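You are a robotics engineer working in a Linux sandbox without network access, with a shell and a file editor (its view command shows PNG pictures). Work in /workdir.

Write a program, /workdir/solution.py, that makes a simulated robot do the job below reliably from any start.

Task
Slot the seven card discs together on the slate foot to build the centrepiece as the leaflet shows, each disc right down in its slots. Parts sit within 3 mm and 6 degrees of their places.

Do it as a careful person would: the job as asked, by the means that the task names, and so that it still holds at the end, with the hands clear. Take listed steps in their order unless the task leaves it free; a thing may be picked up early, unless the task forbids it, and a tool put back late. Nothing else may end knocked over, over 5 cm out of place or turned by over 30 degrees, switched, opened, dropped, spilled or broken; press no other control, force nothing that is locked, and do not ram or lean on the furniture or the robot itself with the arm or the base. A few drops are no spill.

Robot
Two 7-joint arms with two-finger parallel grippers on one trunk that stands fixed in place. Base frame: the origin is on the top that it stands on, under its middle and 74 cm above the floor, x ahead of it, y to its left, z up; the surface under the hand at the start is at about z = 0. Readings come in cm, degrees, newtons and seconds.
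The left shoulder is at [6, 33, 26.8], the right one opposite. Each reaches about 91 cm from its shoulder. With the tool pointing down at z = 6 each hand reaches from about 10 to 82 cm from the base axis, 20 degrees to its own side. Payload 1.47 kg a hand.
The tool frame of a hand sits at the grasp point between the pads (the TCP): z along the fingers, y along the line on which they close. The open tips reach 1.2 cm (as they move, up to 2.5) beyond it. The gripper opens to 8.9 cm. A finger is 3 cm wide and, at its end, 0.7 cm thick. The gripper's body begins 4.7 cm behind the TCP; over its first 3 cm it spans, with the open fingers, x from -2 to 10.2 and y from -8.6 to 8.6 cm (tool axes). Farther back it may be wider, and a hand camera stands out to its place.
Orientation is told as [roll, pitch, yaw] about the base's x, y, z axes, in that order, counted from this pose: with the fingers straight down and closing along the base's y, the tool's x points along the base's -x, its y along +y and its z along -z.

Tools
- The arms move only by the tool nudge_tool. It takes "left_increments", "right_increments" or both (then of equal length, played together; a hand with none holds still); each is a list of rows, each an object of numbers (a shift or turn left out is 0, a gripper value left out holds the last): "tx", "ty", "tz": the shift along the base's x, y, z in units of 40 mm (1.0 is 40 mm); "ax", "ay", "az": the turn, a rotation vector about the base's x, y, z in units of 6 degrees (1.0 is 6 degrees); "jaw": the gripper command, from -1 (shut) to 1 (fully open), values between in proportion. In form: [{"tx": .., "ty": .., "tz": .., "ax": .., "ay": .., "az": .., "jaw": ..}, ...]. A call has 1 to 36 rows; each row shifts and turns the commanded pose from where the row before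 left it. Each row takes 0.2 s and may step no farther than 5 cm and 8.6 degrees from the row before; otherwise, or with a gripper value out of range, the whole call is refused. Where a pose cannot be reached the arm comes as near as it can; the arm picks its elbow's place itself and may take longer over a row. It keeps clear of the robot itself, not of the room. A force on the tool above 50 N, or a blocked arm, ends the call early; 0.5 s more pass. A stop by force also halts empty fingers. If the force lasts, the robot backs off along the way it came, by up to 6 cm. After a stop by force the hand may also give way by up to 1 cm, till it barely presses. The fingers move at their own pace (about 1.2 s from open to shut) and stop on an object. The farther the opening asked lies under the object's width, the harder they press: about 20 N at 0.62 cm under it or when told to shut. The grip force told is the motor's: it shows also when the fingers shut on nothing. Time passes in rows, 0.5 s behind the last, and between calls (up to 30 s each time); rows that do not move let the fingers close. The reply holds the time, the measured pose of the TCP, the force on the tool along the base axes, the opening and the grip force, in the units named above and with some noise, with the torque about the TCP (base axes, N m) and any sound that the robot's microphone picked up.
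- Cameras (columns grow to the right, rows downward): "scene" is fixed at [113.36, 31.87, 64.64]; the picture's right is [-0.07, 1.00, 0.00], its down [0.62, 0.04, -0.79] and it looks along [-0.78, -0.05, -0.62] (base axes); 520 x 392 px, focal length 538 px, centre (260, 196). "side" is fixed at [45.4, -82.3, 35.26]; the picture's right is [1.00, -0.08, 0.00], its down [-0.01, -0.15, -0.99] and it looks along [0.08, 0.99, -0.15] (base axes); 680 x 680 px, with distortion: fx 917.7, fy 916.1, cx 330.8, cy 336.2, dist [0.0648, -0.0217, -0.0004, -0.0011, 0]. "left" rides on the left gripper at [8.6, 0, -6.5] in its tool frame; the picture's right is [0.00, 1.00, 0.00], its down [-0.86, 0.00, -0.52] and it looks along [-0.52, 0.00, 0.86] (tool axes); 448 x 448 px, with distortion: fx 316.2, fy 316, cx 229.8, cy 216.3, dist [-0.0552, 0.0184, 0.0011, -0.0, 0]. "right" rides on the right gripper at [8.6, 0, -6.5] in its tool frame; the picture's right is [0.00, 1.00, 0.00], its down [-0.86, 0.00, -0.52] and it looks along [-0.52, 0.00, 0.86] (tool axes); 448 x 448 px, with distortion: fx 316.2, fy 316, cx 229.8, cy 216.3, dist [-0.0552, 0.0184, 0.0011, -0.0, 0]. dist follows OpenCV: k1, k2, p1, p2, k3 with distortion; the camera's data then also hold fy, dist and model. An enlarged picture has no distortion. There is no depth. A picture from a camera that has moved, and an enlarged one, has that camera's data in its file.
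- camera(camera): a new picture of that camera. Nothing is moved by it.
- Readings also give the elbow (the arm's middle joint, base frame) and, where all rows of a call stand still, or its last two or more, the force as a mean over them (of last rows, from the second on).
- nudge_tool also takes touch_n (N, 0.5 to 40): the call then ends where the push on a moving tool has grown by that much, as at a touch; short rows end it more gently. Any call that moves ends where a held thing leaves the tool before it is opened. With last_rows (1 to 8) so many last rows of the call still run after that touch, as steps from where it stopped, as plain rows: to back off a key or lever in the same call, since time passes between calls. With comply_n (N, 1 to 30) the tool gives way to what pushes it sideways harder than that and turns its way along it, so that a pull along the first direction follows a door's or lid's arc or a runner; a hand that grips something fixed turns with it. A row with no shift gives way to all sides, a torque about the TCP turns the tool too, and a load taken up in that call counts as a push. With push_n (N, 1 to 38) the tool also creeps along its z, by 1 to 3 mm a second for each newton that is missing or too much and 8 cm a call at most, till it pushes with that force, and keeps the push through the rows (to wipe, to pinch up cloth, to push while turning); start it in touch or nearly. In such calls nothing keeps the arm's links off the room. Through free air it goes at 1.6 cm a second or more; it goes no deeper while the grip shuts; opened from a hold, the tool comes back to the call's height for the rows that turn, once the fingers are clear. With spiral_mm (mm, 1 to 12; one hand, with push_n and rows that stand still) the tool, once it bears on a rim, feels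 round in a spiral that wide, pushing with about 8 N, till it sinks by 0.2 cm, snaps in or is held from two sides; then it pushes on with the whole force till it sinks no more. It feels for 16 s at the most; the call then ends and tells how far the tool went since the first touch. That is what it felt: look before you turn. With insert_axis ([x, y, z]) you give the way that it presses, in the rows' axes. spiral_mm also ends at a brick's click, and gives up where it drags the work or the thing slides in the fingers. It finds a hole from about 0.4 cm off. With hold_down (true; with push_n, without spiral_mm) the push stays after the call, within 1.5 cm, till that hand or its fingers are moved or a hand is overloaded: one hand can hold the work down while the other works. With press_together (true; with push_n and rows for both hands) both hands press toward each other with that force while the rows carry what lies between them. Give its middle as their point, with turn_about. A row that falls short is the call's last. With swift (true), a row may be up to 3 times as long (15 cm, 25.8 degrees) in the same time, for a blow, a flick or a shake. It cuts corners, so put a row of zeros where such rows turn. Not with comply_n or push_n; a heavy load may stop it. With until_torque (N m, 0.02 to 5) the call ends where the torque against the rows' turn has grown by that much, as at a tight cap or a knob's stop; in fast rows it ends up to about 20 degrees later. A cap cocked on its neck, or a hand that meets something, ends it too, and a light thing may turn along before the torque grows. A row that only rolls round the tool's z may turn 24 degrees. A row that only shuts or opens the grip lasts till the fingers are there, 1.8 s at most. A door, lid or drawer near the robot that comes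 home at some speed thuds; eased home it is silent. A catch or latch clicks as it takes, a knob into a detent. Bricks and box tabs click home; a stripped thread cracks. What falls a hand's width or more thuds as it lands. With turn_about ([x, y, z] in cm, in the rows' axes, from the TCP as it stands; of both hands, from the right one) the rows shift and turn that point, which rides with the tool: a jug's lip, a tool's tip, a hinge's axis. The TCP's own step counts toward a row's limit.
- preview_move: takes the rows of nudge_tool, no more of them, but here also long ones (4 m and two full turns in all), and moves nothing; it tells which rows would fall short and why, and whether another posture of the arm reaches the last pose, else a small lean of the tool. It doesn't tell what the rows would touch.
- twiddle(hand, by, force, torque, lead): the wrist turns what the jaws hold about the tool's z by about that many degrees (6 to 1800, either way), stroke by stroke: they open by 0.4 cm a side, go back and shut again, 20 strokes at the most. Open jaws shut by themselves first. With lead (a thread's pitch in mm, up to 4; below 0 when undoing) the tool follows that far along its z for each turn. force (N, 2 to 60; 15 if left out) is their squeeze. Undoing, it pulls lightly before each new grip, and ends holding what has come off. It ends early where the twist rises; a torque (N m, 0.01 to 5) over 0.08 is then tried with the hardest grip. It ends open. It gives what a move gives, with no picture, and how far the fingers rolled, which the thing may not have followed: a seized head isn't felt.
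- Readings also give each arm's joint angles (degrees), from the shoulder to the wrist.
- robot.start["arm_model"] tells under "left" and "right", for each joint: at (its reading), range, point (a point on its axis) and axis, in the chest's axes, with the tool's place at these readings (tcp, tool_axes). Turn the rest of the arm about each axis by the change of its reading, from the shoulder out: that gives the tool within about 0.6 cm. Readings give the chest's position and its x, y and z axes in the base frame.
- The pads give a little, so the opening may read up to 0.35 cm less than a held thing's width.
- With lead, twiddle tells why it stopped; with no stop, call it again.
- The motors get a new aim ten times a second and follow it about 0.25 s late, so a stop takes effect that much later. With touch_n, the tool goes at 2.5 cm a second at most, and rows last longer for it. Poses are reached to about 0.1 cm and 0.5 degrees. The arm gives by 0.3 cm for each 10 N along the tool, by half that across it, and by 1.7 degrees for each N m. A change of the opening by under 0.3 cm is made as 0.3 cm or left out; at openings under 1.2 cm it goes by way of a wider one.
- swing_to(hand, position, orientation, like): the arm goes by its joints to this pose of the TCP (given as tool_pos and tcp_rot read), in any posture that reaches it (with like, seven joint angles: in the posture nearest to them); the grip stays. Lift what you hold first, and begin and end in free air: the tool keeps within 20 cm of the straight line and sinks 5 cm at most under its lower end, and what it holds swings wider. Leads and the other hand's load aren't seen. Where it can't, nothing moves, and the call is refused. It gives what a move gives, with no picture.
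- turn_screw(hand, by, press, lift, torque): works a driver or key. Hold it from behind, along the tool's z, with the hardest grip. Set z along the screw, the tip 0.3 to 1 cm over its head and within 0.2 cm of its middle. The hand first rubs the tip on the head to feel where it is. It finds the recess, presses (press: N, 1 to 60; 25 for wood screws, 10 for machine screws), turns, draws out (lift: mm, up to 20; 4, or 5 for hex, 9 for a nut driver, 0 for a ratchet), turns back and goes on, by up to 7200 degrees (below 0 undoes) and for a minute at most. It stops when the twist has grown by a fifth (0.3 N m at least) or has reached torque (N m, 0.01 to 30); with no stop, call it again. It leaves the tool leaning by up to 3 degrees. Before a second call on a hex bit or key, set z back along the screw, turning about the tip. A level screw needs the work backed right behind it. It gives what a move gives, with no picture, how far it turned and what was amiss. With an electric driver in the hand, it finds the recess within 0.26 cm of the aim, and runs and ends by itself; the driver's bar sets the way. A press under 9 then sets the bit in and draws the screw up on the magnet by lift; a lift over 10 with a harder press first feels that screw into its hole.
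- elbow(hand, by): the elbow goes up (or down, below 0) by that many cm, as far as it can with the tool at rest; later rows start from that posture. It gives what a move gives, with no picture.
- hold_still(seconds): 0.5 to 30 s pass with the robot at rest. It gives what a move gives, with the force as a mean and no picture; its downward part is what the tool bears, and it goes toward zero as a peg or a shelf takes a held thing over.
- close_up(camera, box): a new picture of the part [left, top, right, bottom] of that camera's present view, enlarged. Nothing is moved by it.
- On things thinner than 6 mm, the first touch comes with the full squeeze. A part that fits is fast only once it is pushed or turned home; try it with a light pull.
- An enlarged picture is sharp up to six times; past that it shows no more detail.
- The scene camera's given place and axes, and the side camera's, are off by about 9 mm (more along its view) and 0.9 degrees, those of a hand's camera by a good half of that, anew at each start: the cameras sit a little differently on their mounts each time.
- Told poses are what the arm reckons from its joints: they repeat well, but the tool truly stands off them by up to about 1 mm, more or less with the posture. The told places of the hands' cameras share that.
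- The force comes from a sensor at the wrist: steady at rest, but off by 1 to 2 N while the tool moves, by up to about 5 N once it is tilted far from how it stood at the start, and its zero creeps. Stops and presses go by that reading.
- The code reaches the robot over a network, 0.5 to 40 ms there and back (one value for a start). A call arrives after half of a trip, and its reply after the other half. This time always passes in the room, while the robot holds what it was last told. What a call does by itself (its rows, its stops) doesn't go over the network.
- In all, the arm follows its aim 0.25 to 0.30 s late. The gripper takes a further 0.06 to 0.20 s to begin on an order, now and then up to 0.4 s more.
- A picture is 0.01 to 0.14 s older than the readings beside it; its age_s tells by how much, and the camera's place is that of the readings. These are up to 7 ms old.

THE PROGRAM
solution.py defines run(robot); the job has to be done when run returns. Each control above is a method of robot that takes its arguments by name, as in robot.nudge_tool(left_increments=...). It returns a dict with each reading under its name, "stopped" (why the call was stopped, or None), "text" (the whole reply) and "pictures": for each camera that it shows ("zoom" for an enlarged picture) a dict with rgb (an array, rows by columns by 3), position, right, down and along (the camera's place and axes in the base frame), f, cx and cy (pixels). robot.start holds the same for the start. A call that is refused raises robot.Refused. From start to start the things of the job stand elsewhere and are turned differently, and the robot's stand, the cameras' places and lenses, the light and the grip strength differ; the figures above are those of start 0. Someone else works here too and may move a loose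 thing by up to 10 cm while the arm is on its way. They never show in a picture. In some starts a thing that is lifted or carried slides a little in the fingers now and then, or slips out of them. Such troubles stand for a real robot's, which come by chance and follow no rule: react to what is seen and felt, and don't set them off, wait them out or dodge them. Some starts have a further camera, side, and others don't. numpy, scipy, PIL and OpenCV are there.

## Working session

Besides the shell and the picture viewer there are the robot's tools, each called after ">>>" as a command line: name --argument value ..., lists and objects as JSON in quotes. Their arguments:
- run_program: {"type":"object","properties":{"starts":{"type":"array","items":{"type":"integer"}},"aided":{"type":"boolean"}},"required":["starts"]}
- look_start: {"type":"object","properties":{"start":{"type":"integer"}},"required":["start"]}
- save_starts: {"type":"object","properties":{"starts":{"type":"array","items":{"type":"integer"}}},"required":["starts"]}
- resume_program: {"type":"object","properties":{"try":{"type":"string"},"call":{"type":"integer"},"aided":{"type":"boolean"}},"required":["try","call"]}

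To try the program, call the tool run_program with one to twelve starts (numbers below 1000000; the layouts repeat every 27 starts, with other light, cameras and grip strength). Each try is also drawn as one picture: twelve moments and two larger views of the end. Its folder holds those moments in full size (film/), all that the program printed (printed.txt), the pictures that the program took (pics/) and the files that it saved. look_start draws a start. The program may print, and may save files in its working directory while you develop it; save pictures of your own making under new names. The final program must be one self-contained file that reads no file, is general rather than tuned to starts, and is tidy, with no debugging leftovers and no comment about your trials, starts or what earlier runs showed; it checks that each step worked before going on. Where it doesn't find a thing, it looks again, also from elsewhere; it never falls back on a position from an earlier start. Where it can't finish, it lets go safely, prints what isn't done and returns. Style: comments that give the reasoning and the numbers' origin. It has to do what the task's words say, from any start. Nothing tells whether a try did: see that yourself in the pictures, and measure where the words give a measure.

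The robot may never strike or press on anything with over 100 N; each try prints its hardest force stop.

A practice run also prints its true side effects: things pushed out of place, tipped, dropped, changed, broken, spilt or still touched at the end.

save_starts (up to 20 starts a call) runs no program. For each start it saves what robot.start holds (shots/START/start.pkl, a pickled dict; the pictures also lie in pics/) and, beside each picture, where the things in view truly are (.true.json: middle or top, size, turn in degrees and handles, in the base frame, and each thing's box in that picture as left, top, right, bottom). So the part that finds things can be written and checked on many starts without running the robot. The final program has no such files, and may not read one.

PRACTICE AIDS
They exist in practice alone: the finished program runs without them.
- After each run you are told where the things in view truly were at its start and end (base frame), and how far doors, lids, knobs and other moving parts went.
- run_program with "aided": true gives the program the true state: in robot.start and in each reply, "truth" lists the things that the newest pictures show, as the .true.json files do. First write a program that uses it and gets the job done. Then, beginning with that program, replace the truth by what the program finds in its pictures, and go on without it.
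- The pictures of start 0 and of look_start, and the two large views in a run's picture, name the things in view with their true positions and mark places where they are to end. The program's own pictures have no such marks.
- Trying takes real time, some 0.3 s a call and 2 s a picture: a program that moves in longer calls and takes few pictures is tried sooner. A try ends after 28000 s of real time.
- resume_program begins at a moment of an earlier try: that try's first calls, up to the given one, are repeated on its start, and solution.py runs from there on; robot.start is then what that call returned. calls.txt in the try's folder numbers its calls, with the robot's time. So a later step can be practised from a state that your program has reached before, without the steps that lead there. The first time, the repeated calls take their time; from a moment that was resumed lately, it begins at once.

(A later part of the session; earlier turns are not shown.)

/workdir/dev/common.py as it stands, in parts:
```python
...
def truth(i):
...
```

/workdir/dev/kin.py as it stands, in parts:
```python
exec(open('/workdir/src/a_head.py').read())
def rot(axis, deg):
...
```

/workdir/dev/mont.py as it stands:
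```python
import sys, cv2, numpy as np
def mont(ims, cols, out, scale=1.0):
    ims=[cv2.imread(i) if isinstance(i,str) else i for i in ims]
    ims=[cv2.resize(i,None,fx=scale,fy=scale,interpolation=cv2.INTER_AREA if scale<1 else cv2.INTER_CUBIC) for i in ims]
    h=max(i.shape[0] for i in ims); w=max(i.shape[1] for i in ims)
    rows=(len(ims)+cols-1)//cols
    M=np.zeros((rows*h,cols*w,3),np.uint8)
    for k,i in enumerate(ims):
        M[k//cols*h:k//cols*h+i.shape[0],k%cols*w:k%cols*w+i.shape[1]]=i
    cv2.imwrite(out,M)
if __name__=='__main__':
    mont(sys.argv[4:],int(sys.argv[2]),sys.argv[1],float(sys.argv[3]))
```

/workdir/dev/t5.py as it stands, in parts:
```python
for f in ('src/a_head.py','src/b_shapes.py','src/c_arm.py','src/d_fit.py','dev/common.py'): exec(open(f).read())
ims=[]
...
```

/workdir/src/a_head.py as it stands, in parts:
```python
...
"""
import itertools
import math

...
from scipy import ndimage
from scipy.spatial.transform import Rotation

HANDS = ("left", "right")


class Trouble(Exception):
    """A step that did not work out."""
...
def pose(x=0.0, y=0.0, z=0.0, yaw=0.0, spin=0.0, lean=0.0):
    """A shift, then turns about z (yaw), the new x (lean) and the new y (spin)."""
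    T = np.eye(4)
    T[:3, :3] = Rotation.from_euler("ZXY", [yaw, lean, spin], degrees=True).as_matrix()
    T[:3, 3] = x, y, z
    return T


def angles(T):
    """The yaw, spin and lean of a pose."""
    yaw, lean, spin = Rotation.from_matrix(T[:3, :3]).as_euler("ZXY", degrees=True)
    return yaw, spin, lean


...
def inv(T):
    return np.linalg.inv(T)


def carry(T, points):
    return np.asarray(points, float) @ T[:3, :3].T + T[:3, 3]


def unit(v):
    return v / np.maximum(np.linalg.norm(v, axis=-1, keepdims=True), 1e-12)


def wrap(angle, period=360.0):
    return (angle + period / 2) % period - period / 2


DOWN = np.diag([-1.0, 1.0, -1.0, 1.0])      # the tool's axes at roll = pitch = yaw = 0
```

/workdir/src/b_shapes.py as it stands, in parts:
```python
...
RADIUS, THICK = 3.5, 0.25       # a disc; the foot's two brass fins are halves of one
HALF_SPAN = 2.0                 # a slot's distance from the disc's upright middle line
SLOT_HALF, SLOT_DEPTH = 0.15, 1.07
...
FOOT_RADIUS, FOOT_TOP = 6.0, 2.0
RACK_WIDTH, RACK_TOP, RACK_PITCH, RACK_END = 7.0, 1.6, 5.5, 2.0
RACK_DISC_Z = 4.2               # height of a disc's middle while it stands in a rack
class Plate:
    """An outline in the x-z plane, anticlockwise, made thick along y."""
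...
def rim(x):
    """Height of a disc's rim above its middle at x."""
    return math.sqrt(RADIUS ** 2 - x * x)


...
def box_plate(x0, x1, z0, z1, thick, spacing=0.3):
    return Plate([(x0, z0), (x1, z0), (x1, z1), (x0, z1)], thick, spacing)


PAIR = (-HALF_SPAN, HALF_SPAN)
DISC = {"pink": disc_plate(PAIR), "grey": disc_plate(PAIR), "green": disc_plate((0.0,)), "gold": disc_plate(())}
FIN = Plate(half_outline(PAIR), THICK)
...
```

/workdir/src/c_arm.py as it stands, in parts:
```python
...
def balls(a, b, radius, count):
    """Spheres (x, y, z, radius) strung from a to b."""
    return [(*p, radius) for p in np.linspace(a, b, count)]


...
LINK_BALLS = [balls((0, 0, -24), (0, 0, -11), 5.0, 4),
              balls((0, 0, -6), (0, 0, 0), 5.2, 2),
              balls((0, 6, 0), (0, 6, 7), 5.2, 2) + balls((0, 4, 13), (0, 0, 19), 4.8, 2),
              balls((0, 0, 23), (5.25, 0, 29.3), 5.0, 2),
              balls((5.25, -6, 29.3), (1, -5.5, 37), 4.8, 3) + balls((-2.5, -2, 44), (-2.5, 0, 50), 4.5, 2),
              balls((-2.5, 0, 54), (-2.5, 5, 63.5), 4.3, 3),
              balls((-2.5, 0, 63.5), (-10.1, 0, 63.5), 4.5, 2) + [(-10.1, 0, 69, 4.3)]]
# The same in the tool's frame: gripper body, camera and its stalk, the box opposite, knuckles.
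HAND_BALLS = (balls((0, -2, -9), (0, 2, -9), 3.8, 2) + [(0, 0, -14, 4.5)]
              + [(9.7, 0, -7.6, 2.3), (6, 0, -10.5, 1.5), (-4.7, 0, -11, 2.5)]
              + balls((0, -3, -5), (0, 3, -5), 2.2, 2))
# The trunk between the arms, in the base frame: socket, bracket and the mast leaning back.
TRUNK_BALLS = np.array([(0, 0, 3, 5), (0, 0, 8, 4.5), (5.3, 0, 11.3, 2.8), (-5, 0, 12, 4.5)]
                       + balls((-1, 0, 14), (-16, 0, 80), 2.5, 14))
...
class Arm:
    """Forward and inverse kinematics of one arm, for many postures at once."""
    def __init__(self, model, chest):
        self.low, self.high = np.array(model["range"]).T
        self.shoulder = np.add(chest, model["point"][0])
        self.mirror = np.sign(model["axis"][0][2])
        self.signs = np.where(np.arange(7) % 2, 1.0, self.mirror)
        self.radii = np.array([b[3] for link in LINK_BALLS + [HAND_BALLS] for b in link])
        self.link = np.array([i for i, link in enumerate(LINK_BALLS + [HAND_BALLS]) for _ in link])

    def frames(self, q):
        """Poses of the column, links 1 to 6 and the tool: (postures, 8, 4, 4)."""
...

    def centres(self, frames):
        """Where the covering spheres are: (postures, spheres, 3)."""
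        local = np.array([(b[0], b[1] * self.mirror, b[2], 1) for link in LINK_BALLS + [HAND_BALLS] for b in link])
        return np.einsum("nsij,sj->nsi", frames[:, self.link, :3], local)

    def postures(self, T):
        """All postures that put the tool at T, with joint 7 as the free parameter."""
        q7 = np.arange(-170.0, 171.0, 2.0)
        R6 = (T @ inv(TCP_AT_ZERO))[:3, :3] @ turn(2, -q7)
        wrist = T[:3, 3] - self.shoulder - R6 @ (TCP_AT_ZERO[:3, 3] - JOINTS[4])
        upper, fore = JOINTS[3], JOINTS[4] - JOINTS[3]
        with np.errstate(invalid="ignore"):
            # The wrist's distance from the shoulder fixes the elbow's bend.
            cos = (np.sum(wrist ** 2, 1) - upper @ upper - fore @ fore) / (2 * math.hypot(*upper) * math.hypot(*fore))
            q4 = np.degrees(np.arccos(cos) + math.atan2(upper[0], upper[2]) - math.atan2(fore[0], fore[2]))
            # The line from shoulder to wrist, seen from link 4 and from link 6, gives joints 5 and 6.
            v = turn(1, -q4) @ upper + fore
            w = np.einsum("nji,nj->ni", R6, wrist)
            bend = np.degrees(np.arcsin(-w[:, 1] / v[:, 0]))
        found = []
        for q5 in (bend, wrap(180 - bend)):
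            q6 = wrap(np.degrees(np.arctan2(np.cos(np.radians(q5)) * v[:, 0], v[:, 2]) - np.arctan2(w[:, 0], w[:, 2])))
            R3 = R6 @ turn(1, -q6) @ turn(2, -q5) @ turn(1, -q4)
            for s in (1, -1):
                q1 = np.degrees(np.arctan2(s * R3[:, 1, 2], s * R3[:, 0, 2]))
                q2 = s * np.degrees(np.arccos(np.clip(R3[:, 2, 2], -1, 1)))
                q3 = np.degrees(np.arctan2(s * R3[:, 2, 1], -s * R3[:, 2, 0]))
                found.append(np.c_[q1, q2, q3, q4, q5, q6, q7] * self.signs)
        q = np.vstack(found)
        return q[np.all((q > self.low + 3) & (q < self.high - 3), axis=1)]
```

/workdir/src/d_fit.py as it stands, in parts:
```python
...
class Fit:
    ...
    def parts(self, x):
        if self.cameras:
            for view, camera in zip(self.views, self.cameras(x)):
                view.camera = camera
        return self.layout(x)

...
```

View /workdir/view/m.png

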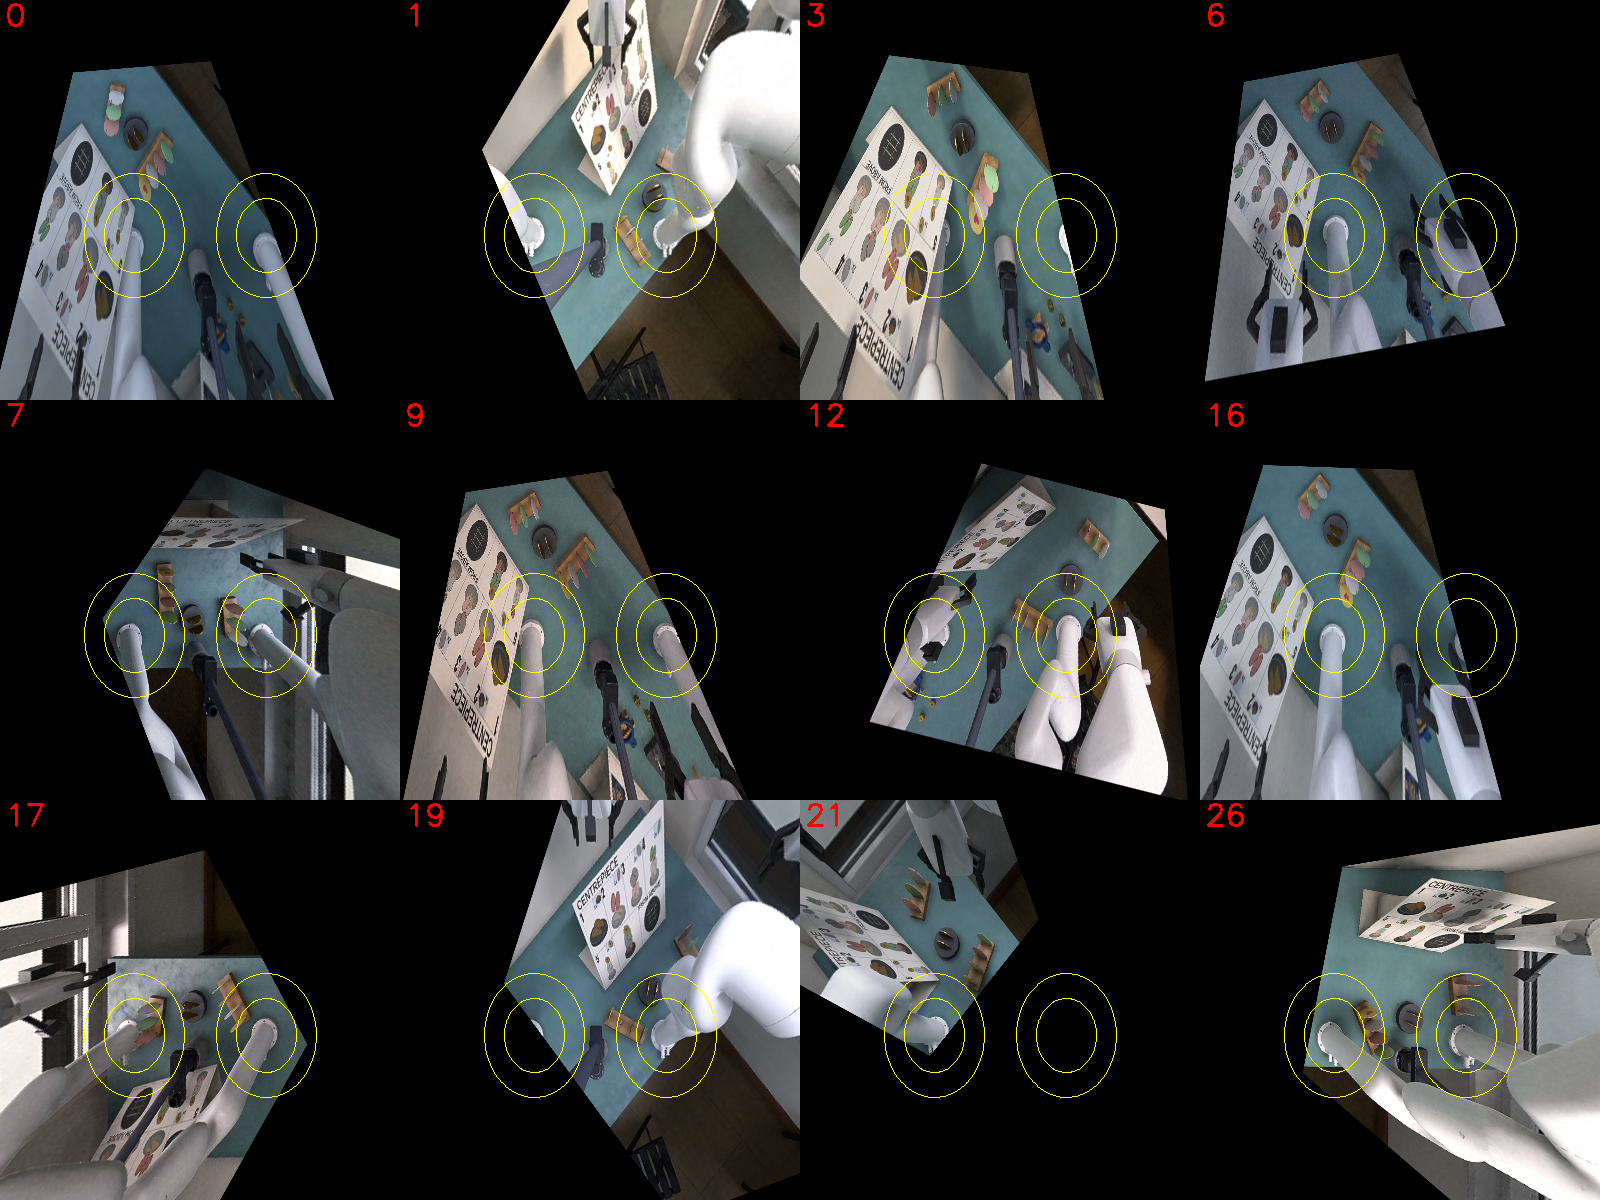

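```bash
cd /workdir && python3 - <<'E'
s=open('src/c_arm.py').read()
s=s.replace('''# The same in the tool's frame: gripper body, camera and its stalk, the box opposite, knuckles.
HAND_BALLS = (balls((0, -2, -9), (0, 2, -9), 3.8, 2) + [(0, 0, -14, 4.5)]
              + [(9.7, 0, -7.6, 2.3), (6, 0, -10.5, 1.5), (-4.7, 0, -11, 2.5)]
              + balls((0, -3, -5), (0, 3, -5), 2.2, 2))''','''# The same in the tool's frame: gripper body, camera and its stalk, the box opposite, knuckles
# and, last, the nearly shut fingers with a disc in them.
HAND_BALLS = (balls((0, -2, -9), (0, 2, -9), 3.8, 2) + [(0, 0, -14, 4.5)]
              + [(9.7, 0, -7.6, 2.3), (6, 0, -10.5, 1.5), (-4.7, 0, -11, 2.5)]
              + balls((0, -3, -5), (0, 3, -5), 2.2, 2) + [(0, 0, 2.2, 4.0)])''')
s=s.replace('''        self.radii = np.array([b[3] for link in LINK_BALLS + [HAND_BALLS] for b in link])
        self.link = np.array([i for i, link in enumerate(LINK_BALLS + [HAND_BALLS]) for _ in link])
''','''        links = LINK_BALLS + [HAND_BALLS]
        self.link = np.array([i for i, link in enumerate(links) for _ in link])
        self.local = np.array([(x, y * self.mirror, z, 1) for link in links for x, y, z, _ in link])
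        self.radii = np.array([ball[3] for link in links for ball in link])
''')
s=s.replace('''    def centres(self, frames):
        """Where the covering spheres are: (postures, spheres, 3)."""
        local = np.array([(b[0], b[1] * self.mirror, b[2], 1) for link in LINK_BALLS + [HAND_BALLS] for b in link])
        return np.einsum("nsij,sj->nsi", frames[:, self.link, :3], local)
''','''    def centres(self, q):
        """Where the covering spheres are: (postures, spheres, 3)."""
        return np.einsum("nsij,sj->nsi", self.frames(q)[:, self.link, :3], self.local)
''')
s=s.replace("q7 = np.arange(-170.0, 171.0, 2.0)","q7 = np.arange(-170.0, 170.0, 0.5)")
s+='''
    def strain(self, q):
        """How awkward postures are: twisted out of the upright plane, stretched, or near a joint's stop."""
        twisted = np.abs(q[:, 2]) / 15 + np.abs(wrap(q[:, 4], 180)) / 15 + 3 * (np.abs(q[:, 4]) > 90)
        stretched = np.maximum(50 - q[:, 3], 0) ** 2 / 150
        cramped = np.sum(np.maximum(30 - np.minimum(q - self.low, self.high - q), 0) ** 2, 1) / 150
        return twisted + stretched + cramped + np.maximum(np.abs(q[:, 6]) - 90, 0) ** 2 / 1000
'''
open('src/c_arm.py','w').write(s)
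s=open('src/a_head.py').read()
s=s.replace("import itertools\n","import heapq\nimport itertools\n").replace("from scipy.spatial.transform","from scipy.spatial import ConvexHull\nfrom scipy.spatial.transform")
open('src/a_head.py','w').write(s)
E
cat > src/e_plan.py <<'E'


# ---------------------------------------------------------------- ways through free air

class Planner:
    """Picks postures for one arm, and ways between them, that keep clear of all that is known."""

    def __init__(self, arm, boxes, spheres, area):
        self.arm, self.spheres, self.area = arm, spheres, area
        self.boxes = [(inv(T), np.array(half)) for T, half in boxes]

    def clearance(self, q, fingers=True):
        """Each posture's least gap to the table, the things, the other arm, the trunk and itself."""
        arm = self.arm
        centres = arm.centres(q)
        own = (arm.link >= 2) & (fingers | (np.arange(len(arm.link)) < len(arm.link) - 1))
        points, radii = centres[:, own], arm.radii[own]
        gaps = [points[..., 2]]
        for to_box, half in self.boxes:
            gaps.append(np.linalg.norm(np.maximum(np.abs(carry(to_box, points)) - half, 0), axis=2))
        if len(self.spheres):
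            apart = cdist(points.reshape(-1, 3), self.spheres[:, :3]) - self.spheres[:, 3]
            gaps.append(apart.min(1).reshape(points.shape[:2]))
        far, near = arm.link >= 5, arm.link <= 2
        folded = np.linalg.norm(centres[:, far, None] - centres[:, None, near], axis=3) - arm.radii[near]
        return np.minimum((np.min(gaps, 0) - radii).min(1), (folded.min(2) - arm.radii[far]).min(1))

    def overhang(self, q):
        """How far each posture sticks out of the area that is known to be free of walls."""
        outside = (self.arm.centres(q)[..., :2] @ self.area[:, :2].T + self.area[:, 2]).max(2)
        return np.maximum((outside + self.arm.radii).max(1), 0)

    def risk(self, q, fingers=True):
        gap = self.clearance(q, fingers)
        return np.where(gap > 0.5, np.maximum(5 - gap, 0) ** 2 / 2 + self.overhang(q) ** 2 / 25, np.inf)

    def posture(self, T, near=None, fingers=True):
        """The cost of the best posture for a pose of the tool, and that posture."""
        q = self.arm.postures(T)
        if not len(q):
            return np.inf, None
        cost = self.arm.strain(q)
        if near is not None:
            cost = cost + np.abs(q - near).max(1) / 8
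        # The least strained ones, and a sample of the rest in case those run into something.
        order = np.argsort(cost)
        some = np.r_[order[:4], order[4::1 + len(q) // 60]]
        cost = cost[some] + self.risk(q[some], fingers)
        return cost.min(), q[some[np.argmin(cost)]]

    def stroke(self, low, rise):
        """The cost of working straight down to a pose from `rise` above it, and the posture to begin in."""
        cost, below = self.posture(low, fingers=False)
        if cost == np.inf:
            return np.inf, None
        more, above = self.posture(pose(z=rise) @ low, near=below)
        return cost + more, above

    def swing_cost(self, a, b, margin):
        """The cost of turning all joints evenly from a to b."""
        travel = np.abs(b - a).max()
        q = np.linspace(a, b, 3 + int(travel / 3))
        tool = self.arm.frames(q)[:, 7, :3, 3]
        # swing_to itself refuses to bow out by 20 cm or to sag by 5.
        bow = np.linalg.norm(tool - np.linspace(tool[0], tool[-1], len(q)), axis=1).max()
        if bow > 15 or tool[:, 2].min() < min(tool[0, 2], tool[-1, 2]) - 3.5:
            return np.inf
        gap = self.clearance(q)
        if gap.min() < margin:
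            return np.inf
        return 1 + travel / 60 + np.sum(np.maximum(5 - gap, 0) ** 2 + self.overhang(q) ** 2 / 12) / 10

    def stops(self, start, goal, shuffle):
        """Postures that a way may lead through: higher up, and more or less far out from the column."""
        found, column = [], self.arm.shoulder[:2]
        for q, rise, pull in itertools.product((start, goal), (8, 20, 35), (0, 1)):
            T = self.arm.tool(q)
            out = T[:2, 3] - column
            found.append(self.posture(pose(*pull * (36 * unit(out) - out), rise) @ T, near=q)[1])
        found = [q for q in found if q is not None]
        ends = [start, goal] + found
        for _ in range(12 + shuffle):
            a, b = (ends[i] for i in RANDOM.integers(len(ends), size=2))
            found.append(a + (b - a) * RANDOM.uniform(0.3, 0.7) + RANDOM.normal(0, shuffle / 4, 7))
        return [q for q in found if np.all((q > self.arm.low + 3) & (q < self.arm.high - 3))]

    def way(self, start, goal, refused=()):
        """The postures to swing through, by a cheapest-first search that tests swings only when it must."""
        margin = min(2.0, self.clearance(np.array([start, goal])).min() - 0.3)
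        for shuffle in (0, 40, 100):
            nodes = [start, goal] + self.stops(start, goal, shuffle)
            queue, reached = [(0.0, 0.0, True, [0])], set()
            while queue:
                _, cost, tested, path = heapq.heappop(queue)
                here = nodes[path[-1]]
                if path[-1] in reached or (len(path) == 2 and any(np.allclose(here, q, atol=2) for q in refused)):
                    continue
                still = 0 if path[-1] == 1 else 1 + np.abs(goal - here).max() / 60
                if not tested:
                    cost += self.swing_cost(nodes[path[-2]], here, margin)
                    if cost < np.inf:
                        heapq.heappush(queue, (cost + still, cost, True, path))
                elif path[-1] == 1:
                    return [nodes[i] for i in path[1:]]
                else:
                    reached.add(path[-1])
                    for i in set(range(len(nodes))) - reached:
                        least = (2 - (i == 1)) + (np.abs(nodes[i] - here).max() + np.abs(goal - nodes[i]).max()) / 60
                        heapq.heappush(queue, (cost + least, cost, False, path + [i]))
        raise Trouble("no clear way for the arm")
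E
python3 - <<'E'
s=open('/workdir/src/a_head.py').read()
s=s.replace("from scipy.spatial.transform","from scipy.spatial.distance import cdist\nfrom scipy.spatial.transform").replace('HANDS = ("left", "right")\n','HANDS = ("left", "right")\nRANDOM = np.random.default_rng(0)\n')
open('/workdir/src/a_head.py','w').write(s)
E
cat >> src/b_shapes.py <<'E'

LEVELS = ("pink", "pink", "grey", "grey", "green", "green", "gold")      # the leaflet's order
LEAFLET_WIDTH, LEAFLET_TOP = 42.0, 26.5
LEAFLET_FRONT, LEAFLET_RIDGE, LEAFLET_BACK = -9.65, 3.75, 9.65          # along its y; it faces -y


def root(x):
    """How far from a disc's middle the slot at x ends."""
    return rim(x) - SLOT_DEPTH


def seats():
    """Where the discs belong, in the foot's frame: each level across the last, root on root."""
    found, z = [], FOOT_TOP
    for level in range(3):
        z += 2 * root(HALF_SPAN)
        found += [pose(z=z, yaw=90 * (level + 1)) @ pose(y=side) for side in PAIR]
    return found + [pose(z=z + root(0) + root(HALF_SPAN))]


class Part:
    """A plate that belongs to a thing."""

    def __init__(self, plate, place, colour=None):
        self.plate, self.place, self.colour = plate, place, colour


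class Thing:
    """Something that stands on the table; T is its pose, or None while that is not known."""

    def __init__(self, name, parts):
        self.name, self.parts, self.T = name, parts, None

    def laid_out(self, T=None, parts=None):
        T = self.T if T is None else T
        return [(part.plate, T @ part.place) for part in (self.parts if parts is None else parts)]

    def discs(self):
        return [part for part in self.parts if part.colour]

    def corners(self):
        return np.vstack([carry(T, np.array(list(itertools.product((-1, 1), repeat=3))) * half)
                          for T, half in self.boxes()])


class Tower(Thing):
    """The foot and the discs that are on it so far."""

    def __init__(self):
        super().__init__("foot", [Part(FIN, pose(y=side, z=FOOT_TOP)) for side in PAIR])

    def top(self):
        return self.parts[-1].place[2, 3] + RADIUS

    def boxes(self):
        return [(self.T @ pose(z=FOOT_TOP / 2), (FOOT_RADIUS, FOOT_RADIUS, FOOT_TOP / 2)),
                (self.T @ pose(z=self.top() / 2), (RADIUS, RADIUS, self.top() / 2))]


class Rack(Thing):
    """A board with a row of grooves, along its y, for the discs."""

    def __init__(self, count):
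        self.length = RACK_PITCH * (count - 1) + 2 * RACK_END
        self.grooves = [pose(y=RACK_PITCH * (i - (count - 1) / 2), z=RACK_DISC_Z) for i in range(count)]
        board = Part(box_plate(-RACK_WIDTH / 2, RACK_WIDTH / 2, 0, RACK_TOP, self.length), pose())
        super().__init__(f"rack for {count}", [board] + [Part(DISC["gold"], groove, "?") for groove in self.grooves])

    def top(self):
        return RACK_DISC_Z + RADIUS

    def boxes(self):
        return [(self.T @ pose(z=self.top() / 2), (RACK_WIDTH / 2, self.length / 2, self.top() / 2))]


class Leaflet(Thing):
    """A card folded like a tent."""

    def __init__(self):
        side = [(LEAFLET_FRONT, 0), (LEAFLET_BACK, 0), (LEAFLET_RIDGE, LEAFLET_TOP)]
        super().__init__("leaflet", [Part(Plate(side, LEAFLET_WIDTH, 1.0), pose(yaw=90))])

    def boxes(self):
        # Two panels, each taken 2 cm thicker and larger than it is, as its place is only known roughly.
        return [(self.T @ pose(y=(foot + LEAFLET_RIDGE) / 2, z=LEAFLET_TOP / 2,
                               lean=math.degrees(math.atan2(foot - LEAFLET_RIDGE, LEAFLET_TOP))),
                 (LEAFLET_WIDTH / 2 + 1, 1, math.hypot(foot - LEAFLET_RIDGE, LEAFLET_TOP) / 2 + 1))
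                for foot in (LEAFLET_FRONT, LEAFLET_BACK)]
E
cat > dev/t6.py <<'E'
for f in ('src/a_head.py','src/b_shapes.py','src/c_arm.py','src/d_fit.py','src/e_plan.py','dev/common.py'): exec(open(f).read())
for i in range(27):
    s=pickle.load(open(f'shots/{i}/start.pkl','rb')); tr=truth(i)
    arms={h:Arm(s['arm_model'][h],s['chest position']) for h in HANDS}
    th=[]
    for k,t in (('foot',Tower()),(3,Rack(3)),(4,Rack(4)),('leaflet',Leaflet())):
        if k in tr: t.T=tr[k]; th.append(t)
    ring=np.c_[np.cos(np.arange(12)*np.pi/6),np.sin(np.arange(12)*np.pi/6)]
    pts=[a.shoulder[:2]+13*ring for a in arms.values()]+[np.array(s[h+'_tool_pos'][:2])+8*ring for h in HANDS]
    for t in th: pts+=[c[:2]+(0 if t.name=='leaflet' else 12)*ring for c in t.corners()]
    area=ConvexHull(np.vstack(pts)).equations
    t0=time.time();line=f'{i:2d} '
    for h in HANDS:
        o=arms[HANDS[h=='left']]; sp=np.vstack([TRUNK_BALLS,np.c_[o.centres(np.zeros(7))[0],o.radii][o.link<2]])
        P=Planner(arms[h],[b for t in th for b in t.boxes()],sp,area)
        line+=' | '+h[0]
        for t in th[:-1] if th[-1].name=='leaflet' else th:
            line+=' '+t.name[-1]+':'
            for D in ([seats()[k] for k in (0,2,6)] if t.name=='foot' else t.grooves):
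                c,q=min((P.stroke(t.T@D@pose(z=2.7,yaw=f)@DOWN,10) for f in (0,180)),key=lambda e:e[0])
                line+=f' {c:.0f}'+('*' if q is not None and abs(q[4])>90 else '')
    print(line,round(time.time()-t0,1))
E
python3 dev/t6.py
```

```text
 0  | l t: 3 3 2 3: 8 8 9 4: 9 10 10 13 | r t: inf inf inf 3: inf inf inf 4: 8 8 8 8 0.3
 1  | l t: 3 2 2 3: inf inf inf | r t: 32* 21* 26* 3: 15 13 11 0.2
 2  | l t: 2 2 2 3: 8 8 8 4: 9 9 9 10 | r t: inf inf inf 3: inf inf inf 4: 9 10 9 8 0.3
 3  | l t: 2 2 2 3: 8 8 8 4: 9 9 12 20 | r t: 2 2 inf 3: inf inf inf 4: 9 9 9 8 0.3
 4  | l t: 3 5 2 3: 8 9 9 4: 9 10 10 13 | r t: inf inf inf 3: inf inf inf 4: 8 8 8 8 0.3
 5  | l t: 2 2 2 3: 8 8 8 4: 9 9 10 14 | r t: inf inf inf 3: inf inf inf 4: 8 8 8 8 0.2
 6  | l t: 3 2 2 3: 8 8 8 4: 21 9 9 12 | r t: inf inf inf 3: inf inf inf 4: 8 8 8 8 0.2
 7  | l t: 4 3 3 3: 23* 8 8 4: 28 18 12 10 | r t: 4 2 2 3: 33* 27* 24 4: 9 8 8 8 0.3
 8  | l t: 2 2 2 3: 8 8 8 4: 9 9 9 11 | r t: inf inf inf 3: inf inf inf 4: 8 8 8 9 0.2
 9  | l t: 3 2 2 3: 8 8 9 4: 9 9 9 11 | r t: inf inf inf 3: inf inf inf 4: 8 8 8 8 0.2
10  | l t: 3 2 3 4: 9 9 12 21 | r t: inf inf inf 4: 8 8 8 8 0.2
11  | l t: 2 2 3 3: 8 8 8 4: 9 9 10 13 | r t: inf inf inf 3: inf inf inf 4: 8 8 8 8 0.2
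12  | l t: inf 3 inf 3: inf inf inf 4: inf 9 9 9 | r t: 15 20 16 3: 11 9 9 4: inf* 27* 23 13 0.3
13  | l t: 3 3 3 3: 8 8 8 4: 36* 29* 28* 18 | r t: 3 2 2 3: 29* 28* 17 4: 20 9 8 8 0.3
14  | l t: 3 3 2 4: 9 9 10 13 | r t: inf inf inf 4: 8 8 8 8 0.2
15  | l t: 2 2 3 3: inf inf inf 4: 18 9 11 9 | r t: 21* 20* 22* 3: 11 9 9 4: 35* 28* 25 14 0.3
16  | l t: 3 4 2 4: 9 9 12 19 | r t: inf inf inf 4: 8 8 8 8 0.2
17  | l t: 3 3 3 3: 27* 29* inf* | r t: 3 2 2 3: 8 10 inf 0.2
18  | l t: 2 2 3 3: inf inf inf | r t: 13 12 15 3: 14 15 14 0.2
19  | l t: 2 2 2 3: inf inf inf | r t: 20* 20* 22* 3: 10 9 9 0.2
20  | l t: 2 2 2 3: 8 8 8 4: 31* 18 14 10 | r t: 11 7 8 3: 30* 27* 21 4: 9 9 9 9 0.3
21  | l t: 3 3 2 3: 8 8 8 4: 9 10 10 14 | r t: inf inf inf 3: inf inf inf 4: 8 8 8 8 0.3
22  | l t: 5 3 2 3: 8 8 8 4: 9 10 14 25 | r t: inf inf inf 3: inf inf inf 4: 9 8 8 8 0.3
23  | l t: 2 2 2 3: inf 18 8 4: 18 13 10 9 | r t: 4 3 3 3: inf 38* 27* 4: 9 9 9 9 0.3
24  | l t: 12 2 2 3: 10 8 8 | r t: 4 3 3 3: 29* 27* 20 0.2
25  | l t: 2 2 2 3: 13 8 8 4: 30* 22 15 11 | r t: 12 8 11 3: 37* 27* 21 4: 9 9 9 9 0.3
26  | l t: 2 3 2 3: 13 8 8 | r t: 8 5 5 3: 37* 27* 21 0.2
```

```bash
cd /workdir && cat > dev/t7.py <<'E'
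for f in ('src/a_head.py','src/b_shapes.py','src/c_arm.py','src/d_fit.py','src/e_plan.py','dev/common.py'): exec(open(f).read())
for i,k,g in ((12,4,0),(17,3,2),(17,3,1),(23,3,0),(15,4,0),(13,4,0)):
    s=pickle.load(open(f'shots/{i}/start.pkl','rb')); tr=truth(i)
    arms={h:Arm(s['arm_model'][h],s['chest position']) for h in HANDS}
    D=tr[k]@Rack(k).grooves[g]; print(i,D[:3,3],angles(D)[0])
    for h in HANDS:
        o=arms[HANDS[h=='left']]; sp=np.vstack([TRUNK_BALLS,np.c_[o.centres(np.zeros(7))[0],o.radii][o.link<2]])
        P=Planner(arms[h],[],sp,None)
        for f in (0,180):
          for up in (0,10):
            T=D@pose(z=2.7+up,yaw=f)@DOWN; q=arms[h].postures(T)
            if len(q):
                c=P.clearance(q,False); j=np.argmax(np.minimum(c,2)-0.01*arms[h].strain(q)); C=arms[h].centres(q[j])[0]
                d=cdist(C,sp[:,:3])-sp[:,3]-arms[h].radii[:,None]; a,b=np.unravel_index(d.argmin(),d.shape)
                print('  ',h,f,up,len(q),round(c[j],1),q[j].round(),'ball',a,arms[h].local[a,:3],'vs',sp[b],round(d.min(),1))
            else: print('  ',h,f,up,'none')
E
python3 dev/t7.py
```

```text
12 [  7.5   -21.816   4.2  ] -29.000000000000004
   left 0 0 594 0.7 [  88.   26.    0.  109.   -0.   44. -120.] ball 24 [ 0. -2. -9.] vs [  5.99 -33.    15.81   5.  ] 0.7
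   left 0 10 539 0.5 [  88.   18.    0.  104.   -0.   58. -120.] ball 24 [ 0. -2. -9.] vs [  5.99 -33.    26.81   5.2 ] 0.5
   left 180 0 594 0.7 [ 88.  26.   0. 109.  -0.  44.  60.] ball 23 [ 0.  2. -9.] vs [  5.99 -33.    15.81   5.  ] 0.7
   left 180 10 539 0.5 [ 88.  18.   0. 104.  -0.  58.  60.] ball 23 [ 0.  2. -9.] vs [  5.99 -33.    26.81   5.2 ] 0.5
   right 0 0 465 0.7 [  56.  -25.   18.  170. -167.  -35.   90.] ball 26 [ 9.7  0.  -7.6] vs [-5.   0.  12.   4.5] 11.0
   right 0 10 944 0.5 [ 83. -93.  -0. 177.  -0.  96. -68.] ball 26 [ 9.7  0.  -7.6] vs [-3.308  0.    24.154  2.5  ] 12.5
   right 180 0 545 0.7 [125. -28. -28. 171. 158. -37. -33.] ball 20 [-2.5  0.  63.5] vs [-4.462  0.    29.231  2.5  ] 10.4
   right 180 10 1020 0.5 [ 82. -93.   0. 177.   0.  96. 111.] ball 31 [0.  0.  2.2] vs [ 5.3  0.  11.3  2.8] 15.4
17 [ 8.141 20.77   4.2  ] 83.0
   left 0 0 543 0.8 [  46.  -23.   24.  168. -164.  -34.  138.] ball 26 [ 9.7 -0.  -7.6] vs [ 5.3  0.  11.3  2.8] 6.6
   left 0 10 998 0.4 [ 80. -89.   0. 177.   0.  92. -17.] ball 26 [ 9.7 -0.  -7.6] vs [-3.308  0.    24.154  2.5  ] 10.4
   left 180 0 601 -2.9 [124. -26. -31. 169. 158. -36.  18.] ball 20 [-2.5 -0.  63.5] vs [-4.462  0.    29.231  2.5  ] 9.9
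   left 180 10 971 -2.7 [135. -47. -29. 161. 157. -64.  28.] ball 20 [-2.5 -0.  63.5] vs [-6.769  0.    39.385  2.5  ] 11.1
   right 0 0 555 0.8 [  45.   35.   48.  110.  -34.   50. -152.] ball 28 [ -4.7   0.  -11. ] vs [ 5.99 32.99 15.79  5.  ] 0.8
   right 0 10 502 0.4 [  98.   54.  -27.   50. -158.  -80.   -6.] ball 28 [ -4.7   0.  -11. ] vs [ 5.99 32.99 26.79  5.2 ] 0.4
   right 180 0 577 -2.9 [ 88.  25.  -0. 112.   0.  43.   4.] ball 26 [ 9.7  0.  -7.6] vs [ 5.99 32.99 15.79  5.  ] -2.9
   right 180 10 526 -2.7 [ 89.  16.  -1. 106.   0.  57.   4.] ball 26 [ 9.7  0.  -7.6] vs [ 5.99 32.99 26.79  5.2 ] -2.7
17 [13.6 20.1  4.2] 83.0
   left 0 0 583 2.0 [  14.  -19.   35.  163. -160.  -34.  114.] ball 26 [ 9.7 -0.  -7.6] vs [ 5.3  0.  11.3  2.8] 8.0
   left 0 10 993 4.0 [ 60. -78.  -0. 175.  -0.  83. -38.] ball 26 [ 9.7 -0.  -7.6] vs [ 5.3  0.  11.3  2.8] 13.2
   left 180 0 663 2.2 [110. -21. -39. 164. 157. -35.  -4.] ball 28 [ -4.7  -0.  -11. ] vs [ 5.3  0.  11.3  2.8] 13.2
   left 180 10 993 2.2 [ 59. -78.   0. 175.   0.  83. 142.] ball 31 [ 0.  -0.   2.2] vs [ 5.3  0.  11.3  2.8] 15.2
   right 0 0 558 3.2 [  94.   57.  -27.   62. -156.  -66.  -15.] ball 20 [-2.5  0.  63.5] vs [ 5.99 32.99 26.79  5.2 ] 3.2
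   right 0 10 514 4.0 [  92.   53.  -27.   51. -158.  -80.  -12.] ball 28 [ -4.7   0.  -11. ] vs [ 5.99 32.99 26.79  5.2 ] 4.0
   right 180 0 580 2.2 [ 82.  25.   0. 112.  -0.  43.  -1.] ball 26 [ 9.7  0.  -7.6] vs [ 5.99 32.99 15.79  5.  ] 2.2
   right 180 10 539 2.2 [ 81.  16.   1. 107.  -0.  57.  -1.] ball 26 [ 9.7  0.  -7.6] vs [ 5.99 32.99 26.79  5.2 ] 2.2
23 [  9.421 -21.421   4.2  ] -95.0
   left 0 0 528 0.3 [122.  33. -40. 109.  28.  48. 153.] ball 28 [ -4.7  -0.  -11. ] vs [  6.   -33.01  15.81   5.  ] 0.3
   left 0 10 478 -0.1 [  95.   57.  -27.   44. -157.  -83.  -18.] ball 28 [ -4.7  -0.  -11. ] vs [  6.   -33.01  26.81   5.2 ] -0.1
   left 180 0 541 -3.8 [ 86.  26.   0. 110.  -0.  44.  -8.] ball 26 [ 9.7 -0.  -7.6] vs [  6.   -33.01  15.81   5.  ] -3.8
   left 180 10 490 -3.5 [ 86.  17.   0. 105.  -0.  58.  -8.] ball 26 [ 9.7 -0.  -7.6] vs [  6.   -33.01  26.81   5.2 ] -3.5
   right 0 0 555 0.3 [  37.  -24.   25.  169. -162.  -35.  140.] ball 26 [ 9.7  0.  -7.6] vs [ 5.3  0.  11.3  2.8] 8.1
   right 0 10 1029 -0.1 [ 73. -90.   0. 177.   0.  93. -12.] ball 26 [ 9.7  0.  -7.6] vs [-2.154  0.    19.077  2.5  ] 13.1
   right 180 0 589 -3.8 [118. -26. -30. 169. 158. -36.  24.] ball 20 [-2.5  0.  63.5] vs [-4.462  0.    29.231  2.5  ] 11.4
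   right 180 10 990 -3.5 [  18.  -48.   29.  162. -157.  -64.  -57.] ball 31 [0.  0.  2.2] vs [ 5.3  0.  11.3  2.8] 15.3
15 [  2.806 -15.824   4.2  ] -66.99999999999999
   left 0 0 656 1.6 [  93.   17.    1.  124.   -0.   39. -153.] ball 26 [ 9.7 -0.  -7.6] vs [-5.   0.  12.   4.5] 1.6
   left 0 10 622 2.5 [  92.    7.    2.  118.   -0.   54. -153.] ball 26 [ 9.7 -0.  -7.6] vs [-3.308  0.    24.154  2.5  ] 2.5
   left 180 0 656 1.1 [ 93.  17.   1. 124.  -0.  39.  27.] ball 26 [ 9.7 -0.  -7.6] vs [  6.01 -32.99  15.81   5.  ] 1.1
   left 180 10 622 1.1 [ 92.   7.   2. 118.  -0.  54.  27.] ball 26 [ 9.7 -0.  -7.6] vs [  6.01 -32.99  26.81   5.2 ] 1.1
   right 0 0 541 1.6 [  29.  -23.   57.  160. -148.  -37.  124.] ball 26 [ 9.7  0.  -7.6] vs [-5.   0.  12.   4.5] 1.6
   right 0 10 1012 2.5 [100. -68.   0. 173.   0.  76. -12.] ball 26 [ 9.7  0.  -7.6] vs [-3.308  0.    24.154  2.5  ] 2.5
   right 180 0 587 1.1 [  39.  -18.   51.  159. -156.  -35.  -46.] ball 20 [-2.5  0.  63.5] vs [-4.462  0.    29.231  2.5  ] 6.7
   right 180 10 982 1.1 [148. -31. -32. 152. 161. -57.  17.] ball 20 [-2.5  0.  63.5] vs [-6.769  0.    39.385  2.5  ] 4.3
13 [10.895 16.104  4.2  ] -76.0
   left 0 0 607 0.7 [  11.  -17.   51.  159. -156.  -35.  -35.] ball 28 [ -4.7  -0.  -11. ] vs [ 5.3  0.  11.3  2.8] 9.6
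   left 0 10 1003 0.7 [132. -35. -39. 152. 155. -59.  36.] ball 20 [-2.5 -0.  63.5] vs [-6.769  0.    39.385  2.5  ] 10.5
   left 180 0 601 2.5 [   1.  -24.   58.  160. -146.  -38.  132.] ball 26 [ 9.7 -0.  -7.6] vs [ 5.3  0.  11.3  2.8] 5.8
   left 180 10 1053 5.2 [ 74. -68.  -0. 172.  -0.  75.  -2.] ball 31 [ 0.  -0.   2.2] vs [ 5.3  0.  11.3  2.8] 10.6
   right 0 0 642 0.7 [ 84.  18.   1. 123.  -0.  40. -20.] ball 26 [ 9.7  0.  -7.6] vs [ 6.   33.   15.81  5.  ] 0.7
   right 0 10 610 0.7 [ 83.   8.   2. 117.  -0.  55. -20.] ball 26 [ 9.7  0.  -7.6] vs [ 6.   33.   26.81  5.2 ] 0.7
   right 180 0 642 5.5 [ 96.  18. -12. 123.   6.  40. 156.] ball 28 [ -4.7   0.  -11. ] vs [ 6.   33.   20.81  5.2 ] 5.5
   right 180 10 610 5.2 [ 87.   8.  -2. 117.   0.  55. 160.] ball 28 [ -4.7   0.  -11. ] vs [ 6.   33.   26.81  5.2 ] 5.2
```

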